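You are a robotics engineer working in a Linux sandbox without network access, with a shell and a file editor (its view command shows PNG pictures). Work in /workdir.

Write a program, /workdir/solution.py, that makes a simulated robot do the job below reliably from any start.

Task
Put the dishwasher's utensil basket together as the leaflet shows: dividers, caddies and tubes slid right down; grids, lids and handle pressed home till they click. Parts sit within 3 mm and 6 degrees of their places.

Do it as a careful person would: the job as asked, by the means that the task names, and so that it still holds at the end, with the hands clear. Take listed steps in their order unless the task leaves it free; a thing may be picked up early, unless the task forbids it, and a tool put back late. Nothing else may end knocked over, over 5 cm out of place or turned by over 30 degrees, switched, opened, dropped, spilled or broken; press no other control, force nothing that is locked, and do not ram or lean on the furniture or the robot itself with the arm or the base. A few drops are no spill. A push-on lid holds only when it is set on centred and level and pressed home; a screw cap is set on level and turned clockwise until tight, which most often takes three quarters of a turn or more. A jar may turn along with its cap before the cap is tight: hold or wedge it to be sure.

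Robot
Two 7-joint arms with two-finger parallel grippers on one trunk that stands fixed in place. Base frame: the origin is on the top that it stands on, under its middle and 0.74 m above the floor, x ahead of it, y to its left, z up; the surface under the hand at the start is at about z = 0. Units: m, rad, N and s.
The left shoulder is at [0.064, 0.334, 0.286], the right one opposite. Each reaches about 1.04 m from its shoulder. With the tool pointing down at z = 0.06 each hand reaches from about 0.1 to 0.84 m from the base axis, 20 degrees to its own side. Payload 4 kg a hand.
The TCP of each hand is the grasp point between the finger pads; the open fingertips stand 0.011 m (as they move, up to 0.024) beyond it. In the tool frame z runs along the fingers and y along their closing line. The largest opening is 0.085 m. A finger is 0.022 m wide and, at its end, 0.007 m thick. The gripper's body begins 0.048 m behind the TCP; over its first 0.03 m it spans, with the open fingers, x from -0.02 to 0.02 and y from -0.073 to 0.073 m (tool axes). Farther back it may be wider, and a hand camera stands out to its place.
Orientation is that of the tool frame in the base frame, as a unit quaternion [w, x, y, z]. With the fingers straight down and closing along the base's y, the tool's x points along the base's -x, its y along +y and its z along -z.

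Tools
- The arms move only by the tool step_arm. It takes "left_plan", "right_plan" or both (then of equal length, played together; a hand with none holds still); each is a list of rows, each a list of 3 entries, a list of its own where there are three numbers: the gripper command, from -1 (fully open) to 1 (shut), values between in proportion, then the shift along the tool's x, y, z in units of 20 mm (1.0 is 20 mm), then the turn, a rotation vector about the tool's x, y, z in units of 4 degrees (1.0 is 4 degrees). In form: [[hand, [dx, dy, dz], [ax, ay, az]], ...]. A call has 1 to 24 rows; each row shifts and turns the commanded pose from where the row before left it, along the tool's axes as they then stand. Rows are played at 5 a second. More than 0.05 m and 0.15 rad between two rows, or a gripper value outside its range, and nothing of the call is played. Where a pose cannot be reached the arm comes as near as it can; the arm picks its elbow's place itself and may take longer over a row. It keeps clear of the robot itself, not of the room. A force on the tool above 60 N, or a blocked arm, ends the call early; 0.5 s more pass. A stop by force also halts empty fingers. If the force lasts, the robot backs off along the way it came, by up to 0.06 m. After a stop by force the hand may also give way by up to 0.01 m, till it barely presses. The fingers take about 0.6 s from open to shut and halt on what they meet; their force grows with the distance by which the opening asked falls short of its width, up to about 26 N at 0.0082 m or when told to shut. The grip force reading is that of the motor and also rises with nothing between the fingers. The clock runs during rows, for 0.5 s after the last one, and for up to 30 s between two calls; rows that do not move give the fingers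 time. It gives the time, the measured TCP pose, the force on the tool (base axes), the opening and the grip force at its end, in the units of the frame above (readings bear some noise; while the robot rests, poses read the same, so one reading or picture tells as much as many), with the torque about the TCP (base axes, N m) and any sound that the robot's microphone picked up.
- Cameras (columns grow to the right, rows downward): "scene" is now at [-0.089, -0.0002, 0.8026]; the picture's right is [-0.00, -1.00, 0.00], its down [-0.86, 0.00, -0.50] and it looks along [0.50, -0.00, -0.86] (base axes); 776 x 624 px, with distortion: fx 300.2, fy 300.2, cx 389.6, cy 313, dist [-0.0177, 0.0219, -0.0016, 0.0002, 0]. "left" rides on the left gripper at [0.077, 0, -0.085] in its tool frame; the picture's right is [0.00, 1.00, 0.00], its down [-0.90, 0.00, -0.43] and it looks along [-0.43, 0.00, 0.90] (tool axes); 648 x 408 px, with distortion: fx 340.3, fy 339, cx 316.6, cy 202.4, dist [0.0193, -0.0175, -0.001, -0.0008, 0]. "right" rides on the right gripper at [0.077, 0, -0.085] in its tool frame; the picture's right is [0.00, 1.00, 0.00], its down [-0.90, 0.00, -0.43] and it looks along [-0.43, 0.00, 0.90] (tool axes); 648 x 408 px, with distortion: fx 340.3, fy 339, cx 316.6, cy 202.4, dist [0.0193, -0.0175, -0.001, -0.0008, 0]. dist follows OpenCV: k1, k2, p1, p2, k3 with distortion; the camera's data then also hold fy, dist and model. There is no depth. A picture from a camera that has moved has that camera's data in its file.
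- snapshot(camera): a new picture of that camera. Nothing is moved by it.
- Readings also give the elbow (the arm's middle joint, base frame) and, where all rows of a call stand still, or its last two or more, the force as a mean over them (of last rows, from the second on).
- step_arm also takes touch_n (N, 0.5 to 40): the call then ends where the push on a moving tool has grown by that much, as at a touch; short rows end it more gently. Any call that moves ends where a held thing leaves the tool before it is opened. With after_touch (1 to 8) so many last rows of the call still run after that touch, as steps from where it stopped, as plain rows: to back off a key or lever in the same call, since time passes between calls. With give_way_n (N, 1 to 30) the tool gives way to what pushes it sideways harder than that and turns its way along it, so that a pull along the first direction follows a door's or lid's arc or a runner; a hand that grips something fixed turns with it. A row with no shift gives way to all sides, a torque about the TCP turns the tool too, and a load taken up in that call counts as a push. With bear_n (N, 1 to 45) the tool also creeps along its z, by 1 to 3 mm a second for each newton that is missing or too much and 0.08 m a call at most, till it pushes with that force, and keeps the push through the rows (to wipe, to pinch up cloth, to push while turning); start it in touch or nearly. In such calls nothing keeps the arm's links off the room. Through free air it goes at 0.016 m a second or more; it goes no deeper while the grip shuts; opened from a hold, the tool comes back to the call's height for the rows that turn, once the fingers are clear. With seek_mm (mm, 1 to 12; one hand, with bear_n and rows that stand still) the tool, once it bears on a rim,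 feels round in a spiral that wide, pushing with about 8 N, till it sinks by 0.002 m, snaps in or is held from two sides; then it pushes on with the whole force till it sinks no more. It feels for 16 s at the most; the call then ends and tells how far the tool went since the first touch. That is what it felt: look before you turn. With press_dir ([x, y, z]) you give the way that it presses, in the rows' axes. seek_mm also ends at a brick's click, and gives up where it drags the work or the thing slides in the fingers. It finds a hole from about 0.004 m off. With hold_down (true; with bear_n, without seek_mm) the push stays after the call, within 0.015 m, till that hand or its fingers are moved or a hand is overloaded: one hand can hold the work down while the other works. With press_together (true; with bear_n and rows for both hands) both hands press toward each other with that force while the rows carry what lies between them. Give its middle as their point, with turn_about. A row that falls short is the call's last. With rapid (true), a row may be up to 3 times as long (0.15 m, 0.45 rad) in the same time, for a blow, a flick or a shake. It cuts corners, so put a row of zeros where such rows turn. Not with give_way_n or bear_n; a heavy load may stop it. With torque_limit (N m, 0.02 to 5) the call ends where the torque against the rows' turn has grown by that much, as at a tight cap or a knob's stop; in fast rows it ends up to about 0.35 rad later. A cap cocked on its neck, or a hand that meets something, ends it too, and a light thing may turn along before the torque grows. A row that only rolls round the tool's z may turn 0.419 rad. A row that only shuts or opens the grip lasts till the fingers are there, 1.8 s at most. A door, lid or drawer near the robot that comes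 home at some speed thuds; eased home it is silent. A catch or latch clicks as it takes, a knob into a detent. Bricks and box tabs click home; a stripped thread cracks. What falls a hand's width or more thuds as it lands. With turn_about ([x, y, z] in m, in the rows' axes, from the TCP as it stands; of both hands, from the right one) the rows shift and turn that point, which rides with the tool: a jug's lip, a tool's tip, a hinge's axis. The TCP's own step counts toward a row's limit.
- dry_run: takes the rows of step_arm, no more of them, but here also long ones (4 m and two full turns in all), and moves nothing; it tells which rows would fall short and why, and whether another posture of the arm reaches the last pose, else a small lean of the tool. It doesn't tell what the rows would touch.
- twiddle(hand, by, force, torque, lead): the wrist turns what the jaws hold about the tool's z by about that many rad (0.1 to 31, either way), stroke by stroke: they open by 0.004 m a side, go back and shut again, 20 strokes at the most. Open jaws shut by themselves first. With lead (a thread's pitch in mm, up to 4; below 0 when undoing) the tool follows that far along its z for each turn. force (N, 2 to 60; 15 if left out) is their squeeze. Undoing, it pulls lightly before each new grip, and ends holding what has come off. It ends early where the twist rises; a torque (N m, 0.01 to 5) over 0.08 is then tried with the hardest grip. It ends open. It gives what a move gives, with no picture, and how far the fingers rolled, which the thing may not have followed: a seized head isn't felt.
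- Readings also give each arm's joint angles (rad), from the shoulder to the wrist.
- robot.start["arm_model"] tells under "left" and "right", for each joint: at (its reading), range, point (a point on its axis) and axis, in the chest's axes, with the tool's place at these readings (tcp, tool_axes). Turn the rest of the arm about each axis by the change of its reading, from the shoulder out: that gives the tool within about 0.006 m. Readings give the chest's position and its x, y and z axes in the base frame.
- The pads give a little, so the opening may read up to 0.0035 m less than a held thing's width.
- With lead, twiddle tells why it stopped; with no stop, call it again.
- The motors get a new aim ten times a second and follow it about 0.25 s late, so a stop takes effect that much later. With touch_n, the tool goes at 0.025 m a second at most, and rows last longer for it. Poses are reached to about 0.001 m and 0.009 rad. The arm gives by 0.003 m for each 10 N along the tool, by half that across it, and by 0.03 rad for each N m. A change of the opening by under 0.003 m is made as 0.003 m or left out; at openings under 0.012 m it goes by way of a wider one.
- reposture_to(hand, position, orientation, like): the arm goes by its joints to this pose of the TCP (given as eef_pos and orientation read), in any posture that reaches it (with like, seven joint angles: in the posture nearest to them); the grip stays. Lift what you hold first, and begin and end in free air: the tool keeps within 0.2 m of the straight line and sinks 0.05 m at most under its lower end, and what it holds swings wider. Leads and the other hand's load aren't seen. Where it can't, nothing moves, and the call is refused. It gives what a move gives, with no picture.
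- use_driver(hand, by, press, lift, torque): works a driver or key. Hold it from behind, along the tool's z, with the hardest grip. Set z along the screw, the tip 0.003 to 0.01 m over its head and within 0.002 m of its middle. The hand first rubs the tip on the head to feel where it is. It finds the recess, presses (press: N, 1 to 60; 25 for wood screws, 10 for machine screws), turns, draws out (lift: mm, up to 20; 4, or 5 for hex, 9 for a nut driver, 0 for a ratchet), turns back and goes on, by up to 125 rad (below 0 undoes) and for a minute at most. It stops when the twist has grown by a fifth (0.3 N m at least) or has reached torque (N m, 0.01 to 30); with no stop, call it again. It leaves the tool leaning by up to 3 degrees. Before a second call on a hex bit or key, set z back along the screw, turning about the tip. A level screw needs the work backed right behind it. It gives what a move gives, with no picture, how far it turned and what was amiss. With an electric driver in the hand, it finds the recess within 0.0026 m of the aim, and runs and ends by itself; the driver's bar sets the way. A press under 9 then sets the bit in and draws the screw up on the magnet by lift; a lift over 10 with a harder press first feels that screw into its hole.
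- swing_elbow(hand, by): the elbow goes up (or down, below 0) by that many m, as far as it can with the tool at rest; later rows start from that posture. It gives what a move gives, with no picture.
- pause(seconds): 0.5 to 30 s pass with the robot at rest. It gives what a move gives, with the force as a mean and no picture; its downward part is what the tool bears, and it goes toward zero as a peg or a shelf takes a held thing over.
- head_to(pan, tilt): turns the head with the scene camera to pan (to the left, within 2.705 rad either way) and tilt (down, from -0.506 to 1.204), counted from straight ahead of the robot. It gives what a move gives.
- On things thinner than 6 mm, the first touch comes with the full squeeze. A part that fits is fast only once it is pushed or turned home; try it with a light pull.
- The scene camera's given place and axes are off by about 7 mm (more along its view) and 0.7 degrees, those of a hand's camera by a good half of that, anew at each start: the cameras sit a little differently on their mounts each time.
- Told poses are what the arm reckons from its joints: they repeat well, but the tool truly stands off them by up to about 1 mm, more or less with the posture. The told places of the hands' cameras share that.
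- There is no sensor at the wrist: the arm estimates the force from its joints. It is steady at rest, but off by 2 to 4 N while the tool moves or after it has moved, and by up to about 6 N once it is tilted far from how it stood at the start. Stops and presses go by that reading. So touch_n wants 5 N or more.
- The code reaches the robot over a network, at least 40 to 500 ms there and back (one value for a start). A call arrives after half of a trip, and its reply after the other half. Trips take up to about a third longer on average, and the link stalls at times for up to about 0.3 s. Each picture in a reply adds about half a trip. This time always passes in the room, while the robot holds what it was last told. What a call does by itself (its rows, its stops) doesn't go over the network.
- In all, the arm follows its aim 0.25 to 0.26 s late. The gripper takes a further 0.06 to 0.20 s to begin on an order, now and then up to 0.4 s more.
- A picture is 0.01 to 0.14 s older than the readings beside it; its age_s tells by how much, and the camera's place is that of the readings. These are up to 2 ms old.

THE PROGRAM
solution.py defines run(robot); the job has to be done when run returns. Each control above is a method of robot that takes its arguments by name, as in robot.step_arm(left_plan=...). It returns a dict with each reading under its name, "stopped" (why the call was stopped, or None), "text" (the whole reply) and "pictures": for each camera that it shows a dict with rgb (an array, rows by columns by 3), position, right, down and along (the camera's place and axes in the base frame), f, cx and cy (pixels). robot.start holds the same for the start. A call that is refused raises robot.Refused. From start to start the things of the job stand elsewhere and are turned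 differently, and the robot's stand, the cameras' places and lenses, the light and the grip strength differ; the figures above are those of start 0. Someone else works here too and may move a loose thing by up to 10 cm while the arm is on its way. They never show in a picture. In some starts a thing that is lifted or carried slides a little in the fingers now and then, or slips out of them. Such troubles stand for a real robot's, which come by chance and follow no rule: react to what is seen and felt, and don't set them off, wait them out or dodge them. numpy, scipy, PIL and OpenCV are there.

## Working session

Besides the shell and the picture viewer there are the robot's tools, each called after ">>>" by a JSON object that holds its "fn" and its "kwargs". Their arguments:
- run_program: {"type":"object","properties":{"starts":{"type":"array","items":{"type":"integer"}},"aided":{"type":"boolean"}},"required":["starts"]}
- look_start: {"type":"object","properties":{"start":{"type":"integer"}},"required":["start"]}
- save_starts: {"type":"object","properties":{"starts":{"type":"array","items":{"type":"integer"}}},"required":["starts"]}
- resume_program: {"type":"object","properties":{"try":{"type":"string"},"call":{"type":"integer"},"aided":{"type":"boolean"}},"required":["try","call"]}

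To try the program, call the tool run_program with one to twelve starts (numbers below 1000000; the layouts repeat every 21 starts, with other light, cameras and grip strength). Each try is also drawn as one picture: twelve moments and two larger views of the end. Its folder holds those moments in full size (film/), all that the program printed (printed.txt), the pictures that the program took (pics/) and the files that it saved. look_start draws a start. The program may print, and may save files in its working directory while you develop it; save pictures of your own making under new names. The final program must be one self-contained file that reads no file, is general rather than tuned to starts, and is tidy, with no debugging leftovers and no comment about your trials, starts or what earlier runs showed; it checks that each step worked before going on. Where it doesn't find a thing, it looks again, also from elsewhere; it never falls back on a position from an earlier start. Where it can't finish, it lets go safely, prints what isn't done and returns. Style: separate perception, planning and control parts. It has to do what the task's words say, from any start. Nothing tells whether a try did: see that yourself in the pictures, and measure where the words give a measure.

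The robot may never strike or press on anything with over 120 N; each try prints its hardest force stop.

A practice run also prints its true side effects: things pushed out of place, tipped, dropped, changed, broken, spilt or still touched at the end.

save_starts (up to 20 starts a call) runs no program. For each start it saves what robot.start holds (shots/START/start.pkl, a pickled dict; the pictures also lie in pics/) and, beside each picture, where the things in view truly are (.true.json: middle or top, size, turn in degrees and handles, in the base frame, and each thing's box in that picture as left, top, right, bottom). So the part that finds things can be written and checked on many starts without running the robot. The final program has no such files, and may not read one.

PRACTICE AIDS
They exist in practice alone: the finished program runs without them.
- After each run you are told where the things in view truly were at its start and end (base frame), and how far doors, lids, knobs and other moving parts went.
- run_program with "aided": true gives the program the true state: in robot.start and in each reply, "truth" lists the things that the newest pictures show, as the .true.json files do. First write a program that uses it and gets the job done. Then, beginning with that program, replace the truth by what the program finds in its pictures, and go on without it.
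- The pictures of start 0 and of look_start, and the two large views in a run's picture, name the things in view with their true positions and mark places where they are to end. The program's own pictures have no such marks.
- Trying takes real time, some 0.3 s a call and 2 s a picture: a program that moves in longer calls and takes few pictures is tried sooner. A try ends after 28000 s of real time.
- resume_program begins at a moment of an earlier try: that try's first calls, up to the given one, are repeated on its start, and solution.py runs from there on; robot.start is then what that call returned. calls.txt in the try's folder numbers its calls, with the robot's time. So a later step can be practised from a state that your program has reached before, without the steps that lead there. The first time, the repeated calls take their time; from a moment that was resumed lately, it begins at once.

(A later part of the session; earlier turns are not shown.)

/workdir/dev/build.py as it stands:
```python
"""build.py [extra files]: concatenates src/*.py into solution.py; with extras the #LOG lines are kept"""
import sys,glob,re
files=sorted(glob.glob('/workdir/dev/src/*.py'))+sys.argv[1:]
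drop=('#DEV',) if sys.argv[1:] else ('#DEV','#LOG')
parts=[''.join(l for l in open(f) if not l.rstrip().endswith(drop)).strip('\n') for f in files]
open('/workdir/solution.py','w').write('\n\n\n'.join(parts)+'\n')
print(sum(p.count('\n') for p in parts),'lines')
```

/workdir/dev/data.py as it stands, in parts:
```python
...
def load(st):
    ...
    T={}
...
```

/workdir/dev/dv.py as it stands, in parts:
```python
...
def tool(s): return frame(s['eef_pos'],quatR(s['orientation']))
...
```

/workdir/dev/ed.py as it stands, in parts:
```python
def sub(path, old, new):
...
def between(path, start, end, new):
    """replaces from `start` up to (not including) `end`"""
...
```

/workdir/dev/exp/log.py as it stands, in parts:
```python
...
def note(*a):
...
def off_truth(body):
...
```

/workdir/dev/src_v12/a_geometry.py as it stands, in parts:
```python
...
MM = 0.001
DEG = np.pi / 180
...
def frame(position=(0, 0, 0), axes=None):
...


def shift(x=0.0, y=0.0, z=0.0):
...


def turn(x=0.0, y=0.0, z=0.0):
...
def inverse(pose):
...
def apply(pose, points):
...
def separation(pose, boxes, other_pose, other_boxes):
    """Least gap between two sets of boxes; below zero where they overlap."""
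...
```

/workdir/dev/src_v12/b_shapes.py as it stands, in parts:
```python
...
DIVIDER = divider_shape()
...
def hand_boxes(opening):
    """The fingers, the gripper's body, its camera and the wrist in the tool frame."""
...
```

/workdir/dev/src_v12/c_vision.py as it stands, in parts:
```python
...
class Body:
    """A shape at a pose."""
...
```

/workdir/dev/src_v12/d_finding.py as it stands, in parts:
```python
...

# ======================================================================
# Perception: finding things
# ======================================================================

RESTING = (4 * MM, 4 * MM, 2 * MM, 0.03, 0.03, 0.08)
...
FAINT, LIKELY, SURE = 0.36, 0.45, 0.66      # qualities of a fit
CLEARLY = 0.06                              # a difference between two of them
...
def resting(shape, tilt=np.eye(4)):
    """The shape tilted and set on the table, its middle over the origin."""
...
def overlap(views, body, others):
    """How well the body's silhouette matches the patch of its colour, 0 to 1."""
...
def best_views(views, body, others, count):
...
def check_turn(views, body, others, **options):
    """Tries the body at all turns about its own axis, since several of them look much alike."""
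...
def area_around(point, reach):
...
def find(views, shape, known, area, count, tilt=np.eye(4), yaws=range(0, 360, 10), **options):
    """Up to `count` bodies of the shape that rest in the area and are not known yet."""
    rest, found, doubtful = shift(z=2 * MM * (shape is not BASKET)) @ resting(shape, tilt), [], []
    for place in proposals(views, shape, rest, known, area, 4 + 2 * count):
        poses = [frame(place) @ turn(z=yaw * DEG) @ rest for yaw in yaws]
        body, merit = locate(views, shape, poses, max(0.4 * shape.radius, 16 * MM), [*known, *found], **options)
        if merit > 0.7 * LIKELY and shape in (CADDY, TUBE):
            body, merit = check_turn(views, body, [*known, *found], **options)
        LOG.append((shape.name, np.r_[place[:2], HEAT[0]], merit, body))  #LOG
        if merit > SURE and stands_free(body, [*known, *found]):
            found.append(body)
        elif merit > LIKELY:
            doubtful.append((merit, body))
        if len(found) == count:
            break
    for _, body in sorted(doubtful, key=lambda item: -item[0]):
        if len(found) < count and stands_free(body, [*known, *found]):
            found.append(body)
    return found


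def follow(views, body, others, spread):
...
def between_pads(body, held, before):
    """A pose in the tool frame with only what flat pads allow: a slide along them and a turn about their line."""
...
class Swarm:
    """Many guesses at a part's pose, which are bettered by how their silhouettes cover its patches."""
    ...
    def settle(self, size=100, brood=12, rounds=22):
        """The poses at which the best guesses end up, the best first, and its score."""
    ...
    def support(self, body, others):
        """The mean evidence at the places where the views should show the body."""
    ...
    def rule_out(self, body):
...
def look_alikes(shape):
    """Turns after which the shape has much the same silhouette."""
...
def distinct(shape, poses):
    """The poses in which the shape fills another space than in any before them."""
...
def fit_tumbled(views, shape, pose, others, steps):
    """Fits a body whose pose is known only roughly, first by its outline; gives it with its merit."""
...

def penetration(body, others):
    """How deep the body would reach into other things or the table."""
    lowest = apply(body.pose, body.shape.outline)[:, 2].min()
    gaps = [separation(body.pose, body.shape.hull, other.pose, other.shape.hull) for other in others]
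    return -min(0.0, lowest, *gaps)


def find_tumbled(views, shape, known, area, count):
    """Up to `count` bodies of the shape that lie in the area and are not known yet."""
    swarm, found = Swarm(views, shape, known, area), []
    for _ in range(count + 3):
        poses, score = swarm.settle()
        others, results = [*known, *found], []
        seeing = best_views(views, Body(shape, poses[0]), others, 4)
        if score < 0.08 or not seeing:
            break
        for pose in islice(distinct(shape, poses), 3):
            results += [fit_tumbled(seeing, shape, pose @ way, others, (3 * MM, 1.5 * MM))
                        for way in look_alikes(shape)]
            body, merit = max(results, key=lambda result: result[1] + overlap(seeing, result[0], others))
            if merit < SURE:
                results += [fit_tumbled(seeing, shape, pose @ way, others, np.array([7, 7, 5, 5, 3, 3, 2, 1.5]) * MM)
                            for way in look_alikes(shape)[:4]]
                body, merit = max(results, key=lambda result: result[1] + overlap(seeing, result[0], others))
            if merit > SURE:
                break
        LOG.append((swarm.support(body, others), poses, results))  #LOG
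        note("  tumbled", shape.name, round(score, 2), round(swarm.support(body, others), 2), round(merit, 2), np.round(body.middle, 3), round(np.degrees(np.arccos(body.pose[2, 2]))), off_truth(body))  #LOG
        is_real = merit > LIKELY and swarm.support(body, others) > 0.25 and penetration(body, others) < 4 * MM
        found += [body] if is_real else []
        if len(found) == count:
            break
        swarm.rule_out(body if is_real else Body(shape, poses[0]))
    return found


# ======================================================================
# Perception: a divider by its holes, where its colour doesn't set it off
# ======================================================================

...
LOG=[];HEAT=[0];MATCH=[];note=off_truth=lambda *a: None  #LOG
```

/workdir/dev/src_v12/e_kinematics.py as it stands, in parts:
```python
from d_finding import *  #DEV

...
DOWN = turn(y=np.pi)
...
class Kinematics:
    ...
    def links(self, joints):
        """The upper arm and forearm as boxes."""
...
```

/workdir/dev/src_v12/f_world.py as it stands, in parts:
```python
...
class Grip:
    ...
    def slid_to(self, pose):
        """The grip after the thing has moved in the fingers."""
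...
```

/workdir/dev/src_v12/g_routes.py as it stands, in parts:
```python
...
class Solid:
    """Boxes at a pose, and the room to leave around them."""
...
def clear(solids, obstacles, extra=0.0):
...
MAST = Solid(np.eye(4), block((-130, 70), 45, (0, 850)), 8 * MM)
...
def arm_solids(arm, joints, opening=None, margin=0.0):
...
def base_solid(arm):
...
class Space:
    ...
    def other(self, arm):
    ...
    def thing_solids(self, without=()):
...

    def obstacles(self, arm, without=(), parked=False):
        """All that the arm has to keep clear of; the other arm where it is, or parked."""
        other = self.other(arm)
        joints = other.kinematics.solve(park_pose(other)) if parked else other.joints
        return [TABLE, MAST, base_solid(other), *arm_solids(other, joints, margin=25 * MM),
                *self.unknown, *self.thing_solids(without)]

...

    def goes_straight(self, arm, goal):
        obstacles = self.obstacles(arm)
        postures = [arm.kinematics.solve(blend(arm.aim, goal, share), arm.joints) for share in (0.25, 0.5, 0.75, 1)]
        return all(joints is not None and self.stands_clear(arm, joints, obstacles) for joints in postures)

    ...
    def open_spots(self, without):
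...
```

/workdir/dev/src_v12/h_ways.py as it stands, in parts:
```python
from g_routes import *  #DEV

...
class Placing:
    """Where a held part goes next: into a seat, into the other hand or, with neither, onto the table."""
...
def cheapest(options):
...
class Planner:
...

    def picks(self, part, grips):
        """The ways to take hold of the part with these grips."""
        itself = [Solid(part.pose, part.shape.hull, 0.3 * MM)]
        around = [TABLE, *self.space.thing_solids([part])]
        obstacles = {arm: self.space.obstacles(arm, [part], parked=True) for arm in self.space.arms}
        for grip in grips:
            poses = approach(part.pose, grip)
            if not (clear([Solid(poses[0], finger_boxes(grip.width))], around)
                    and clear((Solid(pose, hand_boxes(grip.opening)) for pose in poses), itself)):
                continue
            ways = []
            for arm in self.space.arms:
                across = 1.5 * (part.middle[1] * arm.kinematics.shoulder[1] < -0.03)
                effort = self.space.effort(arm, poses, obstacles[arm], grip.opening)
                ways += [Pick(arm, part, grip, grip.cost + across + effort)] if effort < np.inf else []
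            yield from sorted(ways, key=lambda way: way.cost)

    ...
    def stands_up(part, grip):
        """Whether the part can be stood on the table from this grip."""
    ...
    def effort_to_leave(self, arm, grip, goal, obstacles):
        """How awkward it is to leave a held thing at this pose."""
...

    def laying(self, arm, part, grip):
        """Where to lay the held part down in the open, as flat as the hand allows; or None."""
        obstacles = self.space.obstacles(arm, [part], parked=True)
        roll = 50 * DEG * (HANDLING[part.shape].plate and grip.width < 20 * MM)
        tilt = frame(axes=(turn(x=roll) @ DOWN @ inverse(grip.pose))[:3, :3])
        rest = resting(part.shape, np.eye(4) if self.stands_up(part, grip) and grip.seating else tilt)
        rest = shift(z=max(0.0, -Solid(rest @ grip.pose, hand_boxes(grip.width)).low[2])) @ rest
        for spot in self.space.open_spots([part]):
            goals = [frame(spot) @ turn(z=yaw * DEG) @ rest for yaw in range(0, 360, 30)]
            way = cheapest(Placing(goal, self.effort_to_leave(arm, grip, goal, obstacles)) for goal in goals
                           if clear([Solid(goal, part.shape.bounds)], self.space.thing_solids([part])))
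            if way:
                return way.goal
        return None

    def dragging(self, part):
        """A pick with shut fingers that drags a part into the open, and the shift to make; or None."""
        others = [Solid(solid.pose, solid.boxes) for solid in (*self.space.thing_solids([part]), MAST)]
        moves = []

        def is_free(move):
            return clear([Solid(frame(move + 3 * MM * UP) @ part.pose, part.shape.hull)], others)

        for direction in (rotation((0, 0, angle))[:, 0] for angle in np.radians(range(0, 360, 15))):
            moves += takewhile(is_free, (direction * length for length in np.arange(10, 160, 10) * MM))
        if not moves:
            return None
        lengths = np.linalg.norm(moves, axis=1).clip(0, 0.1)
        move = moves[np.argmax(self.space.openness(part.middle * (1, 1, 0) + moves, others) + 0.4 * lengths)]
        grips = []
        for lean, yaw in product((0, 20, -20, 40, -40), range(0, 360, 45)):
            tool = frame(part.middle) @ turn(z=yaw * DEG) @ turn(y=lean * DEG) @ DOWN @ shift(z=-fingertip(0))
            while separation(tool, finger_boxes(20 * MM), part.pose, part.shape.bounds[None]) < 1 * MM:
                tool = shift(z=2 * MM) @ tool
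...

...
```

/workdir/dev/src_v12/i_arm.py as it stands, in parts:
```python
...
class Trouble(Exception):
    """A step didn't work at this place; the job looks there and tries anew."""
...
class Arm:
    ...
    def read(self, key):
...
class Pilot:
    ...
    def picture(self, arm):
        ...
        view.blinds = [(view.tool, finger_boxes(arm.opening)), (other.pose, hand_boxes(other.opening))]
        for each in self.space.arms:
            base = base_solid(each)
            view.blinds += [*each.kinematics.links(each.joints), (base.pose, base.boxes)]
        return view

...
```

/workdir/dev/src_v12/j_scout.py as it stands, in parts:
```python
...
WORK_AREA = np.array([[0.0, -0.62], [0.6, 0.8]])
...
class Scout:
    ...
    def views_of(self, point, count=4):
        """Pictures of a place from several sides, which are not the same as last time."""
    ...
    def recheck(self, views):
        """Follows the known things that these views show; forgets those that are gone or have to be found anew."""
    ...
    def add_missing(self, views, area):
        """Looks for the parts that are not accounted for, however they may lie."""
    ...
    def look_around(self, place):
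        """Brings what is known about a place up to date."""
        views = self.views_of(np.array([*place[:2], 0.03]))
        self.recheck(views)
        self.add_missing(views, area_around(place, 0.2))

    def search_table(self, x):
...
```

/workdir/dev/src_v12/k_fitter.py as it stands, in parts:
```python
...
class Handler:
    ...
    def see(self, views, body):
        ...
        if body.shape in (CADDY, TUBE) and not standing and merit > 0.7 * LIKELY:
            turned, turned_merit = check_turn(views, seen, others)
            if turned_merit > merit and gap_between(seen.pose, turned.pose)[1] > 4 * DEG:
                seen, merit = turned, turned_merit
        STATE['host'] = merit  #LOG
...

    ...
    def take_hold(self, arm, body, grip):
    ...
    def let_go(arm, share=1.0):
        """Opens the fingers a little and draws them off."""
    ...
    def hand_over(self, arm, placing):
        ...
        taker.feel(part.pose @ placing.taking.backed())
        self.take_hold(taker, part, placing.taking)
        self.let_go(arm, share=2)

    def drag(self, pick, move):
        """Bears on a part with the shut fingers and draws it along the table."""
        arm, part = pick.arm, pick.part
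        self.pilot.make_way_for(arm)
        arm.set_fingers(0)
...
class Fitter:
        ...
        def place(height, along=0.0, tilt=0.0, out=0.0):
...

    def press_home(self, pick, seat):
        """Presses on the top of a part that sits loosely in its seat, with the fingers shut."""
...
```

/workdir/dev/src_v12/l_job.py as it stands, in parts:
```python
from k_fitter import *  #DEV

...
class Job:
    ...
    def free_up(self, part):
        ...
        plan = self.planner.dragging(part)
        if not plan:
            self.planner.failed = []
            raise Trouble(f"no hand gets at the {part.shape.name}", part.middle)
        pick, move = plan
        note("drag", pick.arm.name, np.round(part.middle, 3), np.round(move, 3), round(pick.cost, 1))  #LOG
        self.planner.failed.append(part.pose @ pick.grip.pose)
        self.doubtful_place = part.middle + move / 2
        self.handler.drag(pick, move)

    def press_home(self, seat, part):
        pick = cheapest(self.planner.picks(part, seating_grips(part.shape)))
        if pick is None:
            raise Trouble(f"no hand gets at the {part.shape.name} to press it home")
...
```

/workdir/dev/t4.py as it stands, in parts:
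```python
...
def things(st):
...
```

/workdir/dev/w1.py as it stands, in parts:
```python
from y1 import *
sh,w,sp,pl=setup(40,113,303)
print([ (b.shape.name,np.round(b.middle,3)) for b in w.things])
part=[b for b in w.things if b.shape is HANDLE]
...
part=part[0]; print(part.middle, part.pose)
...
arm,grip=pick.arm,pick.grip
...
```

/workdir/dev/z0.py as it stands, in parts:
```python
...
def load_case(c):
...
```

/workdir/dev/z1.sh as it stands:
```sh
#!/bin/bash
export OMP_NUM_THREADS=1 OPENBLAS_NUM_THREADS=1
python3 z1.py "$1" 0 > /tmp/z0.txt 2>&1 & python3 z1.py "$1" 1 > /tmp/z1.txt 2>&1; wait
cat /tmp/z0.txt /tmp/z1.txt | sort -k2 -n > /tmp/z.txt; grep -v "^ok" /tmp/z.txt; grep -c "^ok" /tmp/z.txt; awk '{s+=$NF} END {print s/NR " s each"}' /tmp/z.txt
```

```bash
cd /workdir/dev; sed -i 's/setup(40,113,303)/setup(40,113,304)/' w1.py; python3 w1.py; sed -n '/^def handle_shape/,/^def /p;/^def tube_shape/,/^def /p' src/b_shapes.py
```

```text
[('basket', array([0.45, 0.16, 0.06])), ('leaflet', array([0.61, 0.22, 0.13])), ('caddy', array([0.45, 0.03, 0.04])), ('tube', array([0.39, 0.11, 0.04])), ('tray', array([ 0.34, -0.18,  0.01])), ('tray', array([0.33, 0.44, 0.  ])), ('caddy', array([0.46, 0.29, 0.04])), ('tube', array([0.03, 1.01, 0.05])), ('handle', array([0.54, 0.27, 0.03]))]
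[0.54 0.27 0.03] [[ 0.76 -0.65 -0.04  0.54]
 [ 0.03 -0.02  1.    0.2 ]
 [-0.65 -0.76  0.    0.03]
 [ 0.    0.    0.    1.  ]]
2.0811209678649902 ('left', array([[ 0.49,  0.  ,  0.87, -0.02],
       [-0.87,  0.  ,  0.49, -0.  ],
       [ 0.  , -1.  ,  0.  ,  0.15],
       [ 0.  ,  0.  ,  0.  ,  1.  ]]), np.float64(0.01361))
onward None
laying None
50 height 0.07296467717917222 low -0.002429555145608428 hand -0.005399174853789147
    [0.27 0.06 0.  ] 0 pose 0 solid 2 obstacle 0/16 at [ 0.    0.   -0.02] sep -3.2
    [0.27 0.06 0.  ] 60 pose 0 solid 2 obstacle 0/16 at [ 0.    0.   -0.02] sep -3.1
    [0.27 0.06 0.  ] 120 pose 0 solid 2 obstacle 0/16 at [ 0.    0.   -0.02] sep -3.0
    [0.27 0.06 0.  ] 180 no ik at 0
    [0.27 0.06 0.  ] 240 no ik at 0
    [0.27 0.06 0.  ] 300 pose 0 solid 0 obstacle 1/16 at [-0.03  0.    0.42] sep -99.1
25 height 0.052448289577626844 low -0.002635539321983252 hand 0.0075385969178249496
    [0.27 0.06 0.  ] 0 ok
    [0.27 0.06 0.  ] 60 pose 0 solid 2 obstacle 8/16 at [0.45 0.03 0.04] sep 1.8
    [0.27 0.06 0.  ] 120 pose 0 solid 2 obstacle 6/16 at [0.45 0.16 0.06] sep -15.0
    [0.27 0.06 0.  ] 180 no ik at 0
    [0.27 0.06 0.  ] 240 no ik at 0
    [0.27 0.06 0.  ] 300 pose 0 solid 0 obstacle 1/16 at [-0.03  0.    0.42] sep -31.9
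0 height 0.022743131275274393 low -0.001708442542967141 hand 0.01767785874626578
    [0.27 0.06 0.  ] 0 ok
    [0.27 0.06 0.  ] 60 ok
    [0.27 0.06 0.  ] 120 pose 0 solid 2 obstacle 9/16 at [0.39 0.11 0.04] sep -5.7
    [0.27 0.06 0.  ] 180 ok
    [0.27 0.06 0.  ] 240 ok
    [0.27 0.06 0.  ] 300 pose 0 solid 0 obstacle 1/16 at [-0.03  0.    0.42] sep -27.8
-25 height 0.05246897945707424 low -0.0026148494425358576 hand 0.06765380654065406
    [0.27 0.06 0.  ] 0 no ik at 3
    [0.27 0.06 0.  ] 60 ok
    [0.27 0.06 0.  ] 120 ok
    [0.27 0.06 0.  ] 180 ok
    [0.27 0.06 0.  ] 240 ok
    [0.27 0.06 0.  ] 300 ok
-50 height 0.07353968263768872 low -0.001854549687091936 hand 0.10410409300803647
    [0.27 0.06 0.  ] 0 no ik at 0
    [0.27 0.06 0.  ] 60 no ik at 0
    [0.27 0.06 0.  ] 120 pose 0 solid 0 obstacle 1/16 at [-0.03  0.    0.42] sep -27.3
    [0.27 0.06 0.  ] 180 ok
    [0.27 0.06 0.  ] 240 ok
    [0.27 0.06 0.  ] 300 ok
-70 height 0.0805809012253495 low -0.0009867852774776975 hand 0.11155119852101172
    [0.27 0.06 0.  ] 0 no ik at 0
    [0.27 0.06 0.  ] 60 no ik at 0
    [0.27 0.06 0.  ] 120 pose 0 solid 0 obstacle 1/16 at [-0.03  0.    0.42] sep -98.8
    [0.27 0.06 0.  ] 180 pose 1 solid 0 obstacle 1/16 at [-0.03  0.    0.42] sep -8.5
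    [0.27 0.06 0.  ] 240 no ik at 0
    [0.27 0.06 0.  ] 300 ok
70 height 0.09842138078385305 low 0.016853694281025858 hand -0.004228616793536595
    [0.27 0.06 0.  ] 0 pose 0 solid 2 obstacle 0/16 at [ 0.    0.   -0.02] sep -3.1
    [0.27 0.06 0.  ] 60 no ik at 0
    [0.27 0.06 0.  ] 120 pose 0 solid 1 obstacle 7/16 at [0.61 0.22 0.13] sep -25.0
    [0.27 0.06 0.  ] 180 no ik at 0
    [0.27 0.06 0.  ] 240 no ik at 0
    [0.27 0.06 0.  ] 300 pose 0 solid 0 obstacle 1/16 at [-0.03  0.    0.42] sep -123.1
def handle_shape():
    plate = block(1.5, 41.5, (0, 112.3)), dict(y=holes(8, 8.77, 5.9), z=holes(7, 13.4, 10.8, 59))
    posts = [block(1.5, (28.3 * side, 38 * side), (112.3, 144)) for side in (-1, 1)]
    bar = shift(0, -38 * MM, 149 * MM) @ turn(x=-np.pi / 2)
    return Shape("handle", "dark", posts, [plate]).add_rod(bar, 4 * MM, 76 * MM, flats=(1 * MM, 3 * MM))


def caddy_shape():
def tube_shape():
    rail = [block((-16.2, -11), 4, (6, 59.5)), block((-19.3, -16.2), 10, (6, 59.5))]
    return Shape("tube", "orange", rail).add_rod(np.eye(4), 12 * MM, 80 * MM, bore=9 * MM)


def cover_shape(name, colour, half_x, half_y, pattern):
```

```bash
cd /workdir/dev; cat > e1.py <<'EOF'
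from ed import *
# finding
sub('d_finding','''def penetration(body, others):
    """How deep the body would reach into other things or the table."""
    lowest = apply(body.pose, body.shape.outline)[:, 2].min()
    gaps = [separation(body.pose, body.shape.hull, other.pose, other.shape.hull) for other in others]
    return -min(0.0, lowest, *gaps)
''','''def misfit(body, others):
    """How deep the body would reach into the table or another thing, or half of how far it would hover."""
    lowest = apply(body.pose, body.shape.outline)[:, 2].min()
    gap = min(lowest, *(separation(body.pose, body.shape.hull, other.pose, other.shape.hull) for other in others))
    return max(-gap, gap / 2)
''')
between('d_finding','def find_tumbled(','''

# ======================================================================
# Perception: a divider by''','''def find_tumbled(views, shape, known, area, count):
    """Up to `count` bodies of the shape that lie in the area and are not known yet."""
    def worth(result):
        return result[1] + overlap(seeing, result[0], others) - 0.15 * (misfit(result[0], others) > 4 * MM)

    swarm, found = Swarm(views, shape, known, area), []
    for _ in range(count + 3):
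        poses, score = swarm.settle()
        others, results = [*known, *found], []
        seeing = best_views(views, Body(shape, poses[0]), others, 4)
        if score < 0.08 or not seeing:
            break
        for pose in islice(distinct(shape, poses), 3):
            results += [fit_tumbled(seeing, shape, pose @ way, others, (3 * MM, 1.5 * MM))
                        for way in look_alikes(shape)]
            body, merit = max(results, key=worth)
            if merit < SURE:
                results += [fit_tumbled(seeing, shape, pose @ way, others, np.array([7, 7, 5, 5, 3, 3, 2, 1.5]) * MM)
                            for way in look_alikes(shape)[:4]]
                body, merit = max(results, key=worth)
            if merit > SURE:
                break
        LOG.append((swarm.support(body, others), poses, results))  #LOG
        note("  tumbled", shape.name, round(score, 2), round(swarm.support(body, others), 2), round(merit, 2), np.round(body.middle, 3), round(np.degrees(np.arccos(body.pose[2, 2]))), round(misfit(body, others) / MM), off_truth(body))  #LOG
        is_shown = merit > LIKELY and swarm.support(body, others) > (0.12 if merit > SURE else 0.25)
        is_real = is_shown and misfit(body, others) < 4 * MM
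        found += [body] if is_real else []
        if len(found) == count:
            break
        swarm.rule_out(body if is_real else Body(shape, poses[0]))
    return found
''')
s=open('src/d_finding.py').read().replace('penetration(','misfit('); open('src/d_finding.py','w').write(s)
# scout
sub('j_scout','''        views = self.views_of(np.array([*place[:2], 0.03]))
        self.recheck(views)
        self.add_missing(views, area_around(place, 0.2))
''','''        place = np.clip(place[:2], *WORK_AREA)
        views = self.views_of(np.array([*place, 0.03]))
        self.recheck(views)
        self.add_missing(views, np.clip(area_around(place, 0.2), *(WORK_AREA + ((-0.05,), (0.05,)))))
''')
sub('i_arm','''        for each in self.space.arms:
            base = base_solid(each)
            view.blinds += [*each.kinematics.links(each.joints), (base.pose, base.boxes)]
''','''        view.blinds += [(solid.pose, solid.boxes) for solid in (MAST, *map(base_solid, self.space.arms))]
        view.blinds += [link for each in self.space.arms for link in each.kinematics.links(each.joints)]
''')
# routes
sub('g_routes','''    def obstacles(self, arm, without=(), parked=False):''','''    def obstacles(self, arm, without=(), parked=False, berth=25 * MM):''')
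sub('g_routes','''*arm_solids(other, joints, margin=25 * MM),''','''*arm_solids(other, joints, margin=berth),''')
sub('g_routes','''    def goes_straight(self, arm, goal):
        obstacles = self.obstacles(arm)
''','''    def goes_straight(self, arm, goal):
        obstacles = self.obstacles(arm, berth=2 * MM)
''')
# ways
between('h_ways','    def laying(','    def dragging(','''    def laying(self, arm, part, grip):
        """Where to lay the held part down in the open, as flat as the hand allows; or None."""
        obstacles, rests = self.space.obstacles(arm, [part], parked=True), []
        for roll in np.radians((0, 25, -25, 50, -50)):
            rest = resting(part.shape, frame(axes=(turn(x=roll) @ DOWN @ inverse(grip.pose))[:3, :3]))
            rests.append(shift(z=max(0.0, -Solid(rest @ grip.pose, hand_boxes(grip.width)).low[2])) @ rest)
        rests.sort(key=lambda rest: apply(rest, part.shape.middle)[2])
        upright = [resting(part.shape)] * (grip.seating and self.stands_up(part, grip))
        for rest, spot in product([*upright, *rests], self.space.open_spots([part])):
            goals = [frame(spot) @ turn(z=yaw * DEG) @ rest for yaw in range(0, 360, 30)]
            way = cheapest(Placing(goal, self.effort_to_leave(arm, grip, goal, obstacles)) for goal in goals
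                           if clear([Solid(goal, part.shape.bounds)], self.space.thing_solids([part])))
            if way:
                return way.goal
        return None

''')
sub('h_ways','''    def picks(self, part, grips):''','''    def forget_failures_near(self, point):
        self.failed = [pose for pose in self.failed if np.linalg.norm(pose[:3, 3] - point) > 60 * MM]

    def picks(self, part, grips):''')
# fitter
sub('k_fitter','''            turned, turned_merit = check_turn(views, seen, others)
            if turned_merit > merit and gap_between''','''            turned, turned_merit = check_turn(views, seen, others)
            side_on = abs(body.pose[:3, 2] @ views[0].tool[:3, 2]) < 0.7
            if turned_merit > merit + CLEARLY * side_on and gap_between''')
sub('k_fitter','''        if merit > LIKELY:
            arm.grip = arm.grip.slid_to(inverse(between_pads(body, inverse(tool) @ body.pose, arm.held)))
        body.pose = tool @ arm.held
        return merit > LIKELY
''','''        if merit > LIKELY:
            self.update_grip(arm, tool)
        body.pose = tool @ arm.held
        return merit > LIKELY

    @staticmethod
    def update_grip(arm, tool):
        """Goes by where the load was last seen, with the tool at this pose."""
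        arm.grip = arm.grip.slid_to(inverse(between_pads(arm.load, inverse(tool) @ arm.load.pose, arm.held)))
''')
sub('k_fitter','''        self.take_hold(taker, part, placing.taking)
        self.let_go(arm, share=2)
''','''        try:
            self.take_hold(taker, part, placing.taking)
        except Trouble:
            self.update_grip(arm, arm.pose)
            raise
        self.let_go(arm, share=2)
''')
# job
between('l_job','''        if not plan:
            self.planner.failed = []''','    def press_home(','''        if not plan:
            self.planner.failed = []
            self.world.things.remove(part)
            raise Trouble(f"no hand gets at the {part.shape.name}", part.middle)
        pick, move = plan
        note("drag", pick.arm.name, np.round(part.middle, 3), np.round(move, 3), round(pick.cost, 1))  #LOG
        self.planner.forget_failures_near(part.middle + move)
        self.planner.failed.append(part.pose @ pick.grip.pose)
        self.doubtful_place = part.middle + move / 2
        self.handler.drag(pick, move)

''')
EOF
python3 e1.py; grep -n "penetration" -r src exp *.py | head; python3 w1.py | head -12; sed -n '/^def load_case/,/^if __name/p' z0.py
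```

```text
e1.py:3:sub('d_finding','''def penetration(body, others):
e1.py:49:s=open('src/d_finding.py').read().replace('penetration(','misfit('); open('src/d_finding.py','w').write(s)
[('basket', array([0.45, 0.16, 0.06])), ('leaflet', array([0.61, 0.22, 0.13])), ('caddy', array([0.45, 0.03, 0.04])), ('tube', array([0.39, 0.11, 0.04])), ('tray', array([ 0.34, -0.18,  0.01])), ('tray', array([0.33, 0.44, 0.  ])), ('caddy', array([0.46, 0.29, 0.04])), ('tube', array([0.03, 1.01, 0.05])), ('handle', array([0.54, 0.27, 0.03]))]
[0.54 0.27 0.03] [[ 0.76 -0.65 -0.04  0.54]
 [ 0.03 -0.02  1.    0.2 ]
 [-0.65 -0.76  0.    0.03]
 [ 0.    0.    0.    1.  ]]
2.0776331424713135 ('left', array([[ 0.49,  0.  ,  0.87, -0.02],
       [-0.87,  0.  ,  0.49, -0.  ],
       [ 0.  , -1.  ,  0.  ,  0.15],
       [ 0.  ,  0.  ,  0.  ,  1.  ]]), np.float64(0.01361))
onward None
laying [[-0.49  0.87  0.    0.27]
 [ 0.    0.   -1.    0.14]
def load_case(c):
    run,st,ks,name,spot=c[:5]; sh=loadrun(run,st); shape=BYNAME[name]
    w=full_world(sh[ks[-1]]) if run!=16 else None; W=w.things if w else world_of(sh[ks[0]])
    if w:
        nxt=sh[min(ks[-1]+1,len(sh)-1)]; 
        if gap_between(nxt['world'][0][1],w.basket.pose)[0]<0.12: w.put(w.basket,nxt['world'][0][1])
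        allT=[t for k in ks for t in sh[k]['truth'] if t['name']==NAMES[name]]
        W=[b for b in W if b.shape is not shape or b in w.assembly or np.abs(b.middle[:2]-spot).max()>0.25 or any(np.linalg.norm(b.middle-t['centre'])<4*MM for t in allT) and is_upright(b)]
    return shape,[view_of(sh[k]) for k in ks],W,np.array(spot),truth_of(sh,ks,W,shape,np.array(spot))
if __name__=='__main__':
```

```bash
cd /workdir/dev; python3 - <<'EOF'
from ed import *
sub('h_ways','''        upright = [resting(part.shape)] * (grip.seating and self.stands_up(part, grip))
''','''        upright = [resting(part.shape)] if grip.seating and self.stands_up(part, grip) else []
''')
EOF
timeout 570 ./z1.sh all > /tmp/zall2.txt; cat /tmp/zall2.txt
```

```text
(no output)
```

```bash
cd /workdir/dev; pgrep -af z1.py; cat /tmp/z0.txt /tmp/z1.txt | sort -k2 -n > /tmp/z.txt; wc -l /tmp/z.txt; grep -v "^ok" /tmp/z.txt
```

```text
154 /tmp/z.txt
MISS 15 16 2 39 divider Bz49t95 Bz35t51 | sup0.00 rough136 0.39:167 0.38:167 18s
MISS 17 16 2 49 caddy z31t90 Bz87t26 | sup0.90 rough5 0.77:1 0.73:7 ; sup0.78 rough10 0.44:3 0.43:13 45s
MISS 18 16 2 54 caddy lid z113t0 | sup0.52 rough205 0.42:233 0.42:207 17s
MISS 19 16 2 59 caddy lid z30t45 z113t0 | sup0.82 rough3 0.71:1 0.52:5 4s
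MISS 21 16 2 69 spoon grid z26t20 z132t9 | sup0.97 rough9 0.73:1 0.60:6 ; sup0.99 rough10 0.75:1 0.63:6 5s
MISS 50 20 14 37 divider Bz52t0 |  4s
MISS 70 22 17 29 divider Bz51t15 |  3s
MISS 103 26 32 158 handle Bz83t0 | sup0.36 rough99 0.43:100 0.42:103 ; sup0.45 rough94 0.47:89 0.47:98 19s
WRONG 124 39 111 91 caddy z35t0 | sup0.67 rough5 0.48:4 0.47:3 43s
MISS 127 40 113 117 caddy lid z75t0 | sup0.45 rough8 0.69:3 0.58:7 ; sup0.70 rough284 0.46:333 0.45:285 10s
MISS 133 40 114 163 handle z15t89 | sup0.79 rough58 0.82:1 0.54:3 6s
MISS 137 40 115 118 caddy lid z13t149 | sup0.61 rough8 0.41:9 0.40:4 ; sup-0.30 rough230 0.37:196 0.37:199 22s
MISS 148 40 117 93 caddy z30t90 | sup0.39 rough25 0.47:9 0.45:16 40s
MISS 154 40 118 127 caddy lid z75t0 z13t149 | sup0.90 rough9 0.77:1 0.73:6 ; sup0.41 rough11 0.55:7 0.54:2 17s
```

```bash
cd /workdir/dev; python3 - <<'EOF'
from ed import *
between('d_finding','def misfit(','def find_tumbled(','''def clearance(body, others):
    """How far the body is from the table or the nearest thing; below zero if it would reach into it."""
    lowest = apply(body.pose, body.shape.outline)[:, 2].min()
    return min(lowest, *(separation(body.pose, body.shape.hull, other.pose, other.shape.hull) for other in others))


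''')
sub('d_finding','- 0.15 * (misfit(result[0], others) > 4 * MM)','- 0.15 * (clearance(result[0], others) < -4 * MM)')
sub('d_finding','round(np.degrees(np.arccos(body.pose[2, 2]))), round(misfit(body, others) / MM)','round(np.degrees(np.arccos(body.pose[2, 2]))), round(clearance(body, others) / MM)')
sub('d_finding','''        is_shown = merit > LIKELY and swarm.support(body, others) > (0.12 if merit > SURE else 0.25)
        is_real = is_shown and misfit(body, others) < 4 * MM
''','''        support, gap = swarm.support(body, others), clearance(body, others)
        is_plausible = merit > LIKELY and support > 0.25 and gap < 8 * MM
        is_real = gap > -4 * MM and (is_plausible or merit > SURE and support > 0.12)
''')
sub('d_finding','and misfit(Body(DIVIDER, plane @ place), others) < 10 * MM]','and clearance(Body(DIVIDER, plane @ place), others) > -10 * MM]')
sub('d_finding','- misfit(trial, others) / (30 * MM))','+ min(0.0, clearance(trial, others)) / (30 * MM))')
sub('d_finding','round(misfit(body, others) / MM), off_truth','round(clearance(body, others) / MM), off_truth')
sub('d_finding','merit > SURE and misfit(body, others) < 4 * MM and','merit > SURE and clearance(body, others) > -4 * MM and')
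EOF
grep -n misfit src/*; cat > w2.py <<'EOF'
from z0 import *
cases=pickle.load(open('cases.pkl','rb'))
c=cases[int(sys.argv[1])]; shape,views,W,spot,truth=load_case(c); LOG.clear()
found=find_tumbled(views,shape,W,area_around(spot,0.2),1)
b,m=max(LOG[0][2],key=lambda r:r[1]); print(m,b.middle,truth[0]['centre'])
for o in W: print(o.shape.name,np.round(o.middle,3),round(separation(b.pose,b.shape.hull,o.pose,o.shape.hull)*1e3,1))
EOF
python3 w2.py 133; grep -n "p16[0-9] " ../runs/040_start114/log.txt | cut -c1-200 | head -20
```

```text
0.8217558120786457 [0.5 0.3 0. ] [0.483, 0.349, 0.015]
basket [0.4 0.2 0.1] 8.5
leaflet [0.6 0.2 0.1] -4.0
caddy [0.4 0.  0. ] 213.3
tube [0.5 0.1 0. ] 152.0
tray [ 0.3 -0.2  0. ] 328.8
tray [0.3 0.5 0. ] 0.5
caddy [0.4 0.3 0. ] -0.9
tube [0.5 0.2 0. ] 49.3
270:1537.5 c744 p161   seat 0.64 [-1.5 -0.9 -0.2 -0.3  1.7 -0.2] truth[0.3, -0.7, -0.2, 0.5] tilt 0
271:1537.5 c744 p161 == handle left from [0.402 0.374 0.081] seat lean 1 cost 0.0
272:1555.2 c750 p162 see handle 0.62 [-0.2 -0.2 -0.6  0.1 -0.4  0.1] truth[0.9, 0.0, -1.1, 0.1] tilt 1
273:1561.2 c753 p162 gripped 0.0096 [-0.2  0.2  0.  -0.2  0.   0.3]
274:1562.4 c754 p162   -> seat [0.    0.    0.004] 0 0.0
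275:1571.9 c757 p162   watcher [0.41 0.01 0.29]
276:1578.9 c759 p162 INJECT at way
277:1578.9 c761 p162 INJECT handle [0.408 0.272 0.22 ]
278:1582.8 c762 p162 TROUBLE the handle slipped out of the fingers
279:1609.6 c775 p166   follow basket 0.69 [-0.4  0.   0.1  0.  -0.  -0. ] truth[1.1, -0.3, 9.0, -0.4] tilt 0
280:1609.6 c775 p166   recheck tray 0.58 [ 0.5 -0.2 -0.4 -0.1  0.2  0.3]
281:1609.6 c775 p166   seated? handle 0.05 truth[-58.9, -191.6, 66.1, 54.5] tilt 89
282:1609.6 c775 p166   tumbled handle 0.82 0.79 0.82 [0.484 0.349 0.015] 89 truth[1.4, 0.3, -0.1, -2.8] tilt 89
283:1609.6 c775 p166 world basket(427,158,59|92) leaflet(604,152,133|4) caddy(426,27,44|-89) tube(486,108,40|1) tray(341,-180,5|-90) tray(342,451,4|-90) caddy(419,289,44|93) tube(482,210,40|1)
```

```bash
cd /workdir/dev; python3 - <<'EOF'
from ed import *
sub('d_finding','''        is_plausible = merit > LIKELY and support > 0.25 and gap < 8 * MM
        is_real = gap > -4 * MM and (is_plausible or merit > SURE and support > 0.12)
''','''        is_real = (merit > SURE and support > 0.12 and gap > -7 * MM
                   or merit > LIKELY and support > 0.25 and -4 * MM < gap < 8 * MM)
''')
EOF
./z1.sh 21,133,127,154,17,19; python3 build.py exp/log.py exp/inject.py; cat exp/inject.py | head -80
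```

```text
MISS 17 16 2 49 caddy z31t90 Bz87t26 | sup0.90 rough5 0.77:1 0.73:7 ; sup0.78 rough10 0.44:3 0.43:13 44s
MISS 19 16 2 59 caddy lid z30t45 z113t0 | sup0.82 rough3 0.71:1 0.52:5 4s
MISS 154 40 118 127 caddy lid z75t0 z13t149 | sup0.90 rough9 0.77:1 0.73:6 ; sup0.41 rough11 0.55:7 0.54:2 18s
3
13.5 s each
3102 lines
CFG = eval(open('/workdir/dev/cfg.txt').read())
_call = Arm.call
INJ = dict(load=None, left=-1, done=set())
def _inject(self, control, **arguments):
    if self.load is not None and self.load.shape.name != 'basket':
        if 'rng' not in INJ: INJ['rng'] = np.random.default_rng(int(STATE['job'].world.basket.middle[0] * 1e3) + CFG['seed'])
        if INJ['load'] is not self.load:
            INJ['from'] = self.load.middle; INJ['load'] = self.load; w = STATE['job'].world; key = sum(s.part is not None for s in w.seats) + 13 - len(w.seats)
            INJ['left'] = INJ['rng'].integers(*CFG.get('when', (1, 11))) if key not in INJ['done'] and INJ['rng'].uniform() < CFG['prob'].get(self.load.shape.name, CFG['prob']['default']) else -1
            INJ['done'].add(key)
        INJ['left'] -= 1
        if INJ['left'] == 0:
            row = lambda c: {f'{self.name}_plan': [[c, [0, 0, 0], [0, 0, 0]]] * 3}
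            if CFG.get('to'):
                job, r = STATE['job'], INJ['rng']; b = job.world.basket; kind = CFG['to'][r.integers(len(CFG['to']))]
                place = {'in': lambda: apply(b.pose, (r.uniform(-0.07, 0.07), r.uniform(-0.02, 0.02), 0)), 'rim': lambda: apply(b.pose, (r.uniform(-0.12, 0.12), r.uniform(-0.06, 0.06), 0)),
                         'way': lambda: b.middle + r.uniform(0.2, 1) * (INJ['from'] - b.middle) + r.normal(0, 0.02, 3), 'mast': lambda: np.array([r.uniform(0.1, 0.16), r.uniform(-0.15, 0.2), 0])}[kind]()
                to = frame((*place[:2], 0.14 + self.load.middle[2] - Solid(self.load.pose, self.load.shape.bounds).low[2])) @ turn(z=r.uniform(-0.6, 0.6)) @ frame(-self.load.middle) @ self.aim
                with suppress(Trouble): job.pilot.make_way_for(self); job.pilot.travel(self, to)
                note('INJECT at', kind)
                if self.load is None: return _call(self, 'pause', seconds=0.5)
            elif self.load.shape.name in CFG.get('aim', ()):
                b, r = STATE['job'].world.basket, INJ['rng']; off = b.middle - self.load.middle
                if np.hypot(*off[:2]) < 0.2:
                    to = frame(self.load.middle + off * (1, 1, 0) * r.uniform(0.4, 1) + UP * 0.025) @ turn(z=r.uniform(-0.7, 0.7)) @ frame(-self.load.middle) @ self.aim
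                    self.move(shift(z=0.025) @ self.aim, to)
            self.robot.step_arm(**row(float(np.clip(1 - 2 * (self.grip.width + 8 * MM) / WIDEST, -1, 1)))); self.robot.step_arm(**row(self.command))
            STATE['calls'] += 2
            note('INJECT', self.load.shape.name, np.round(self.load.middle, 3))
            control, arguments = 'pause', dict(seconds=0.5); self.aim = self.pose
    return _call(self, control, **arguments)
Arm.call = _inject
def experiment(job):
    w = job.world
    job.scout.first_look()
    with suppress(Trouble): job.make_room()
    for name in CFG.get('skip', ()):
        w.seats = [s for s in w.seats if s.shape.name != name]
    while w.next_seats() and w.next_seats()[0].shape.name != CFG.get('until'):
        try:
            job.fill_one_seat()
        except (Trouble, GivenUp) as reason:
            note('GIVEN UP', reason)
            shape = w.next_seats()[0].shape
            w.seats = [s for s in w.seats if s.part or not (s.shape is shape or s.on and not s.on.part)]
            if any(a.load for a in job.arms): break
    job.finish()
```

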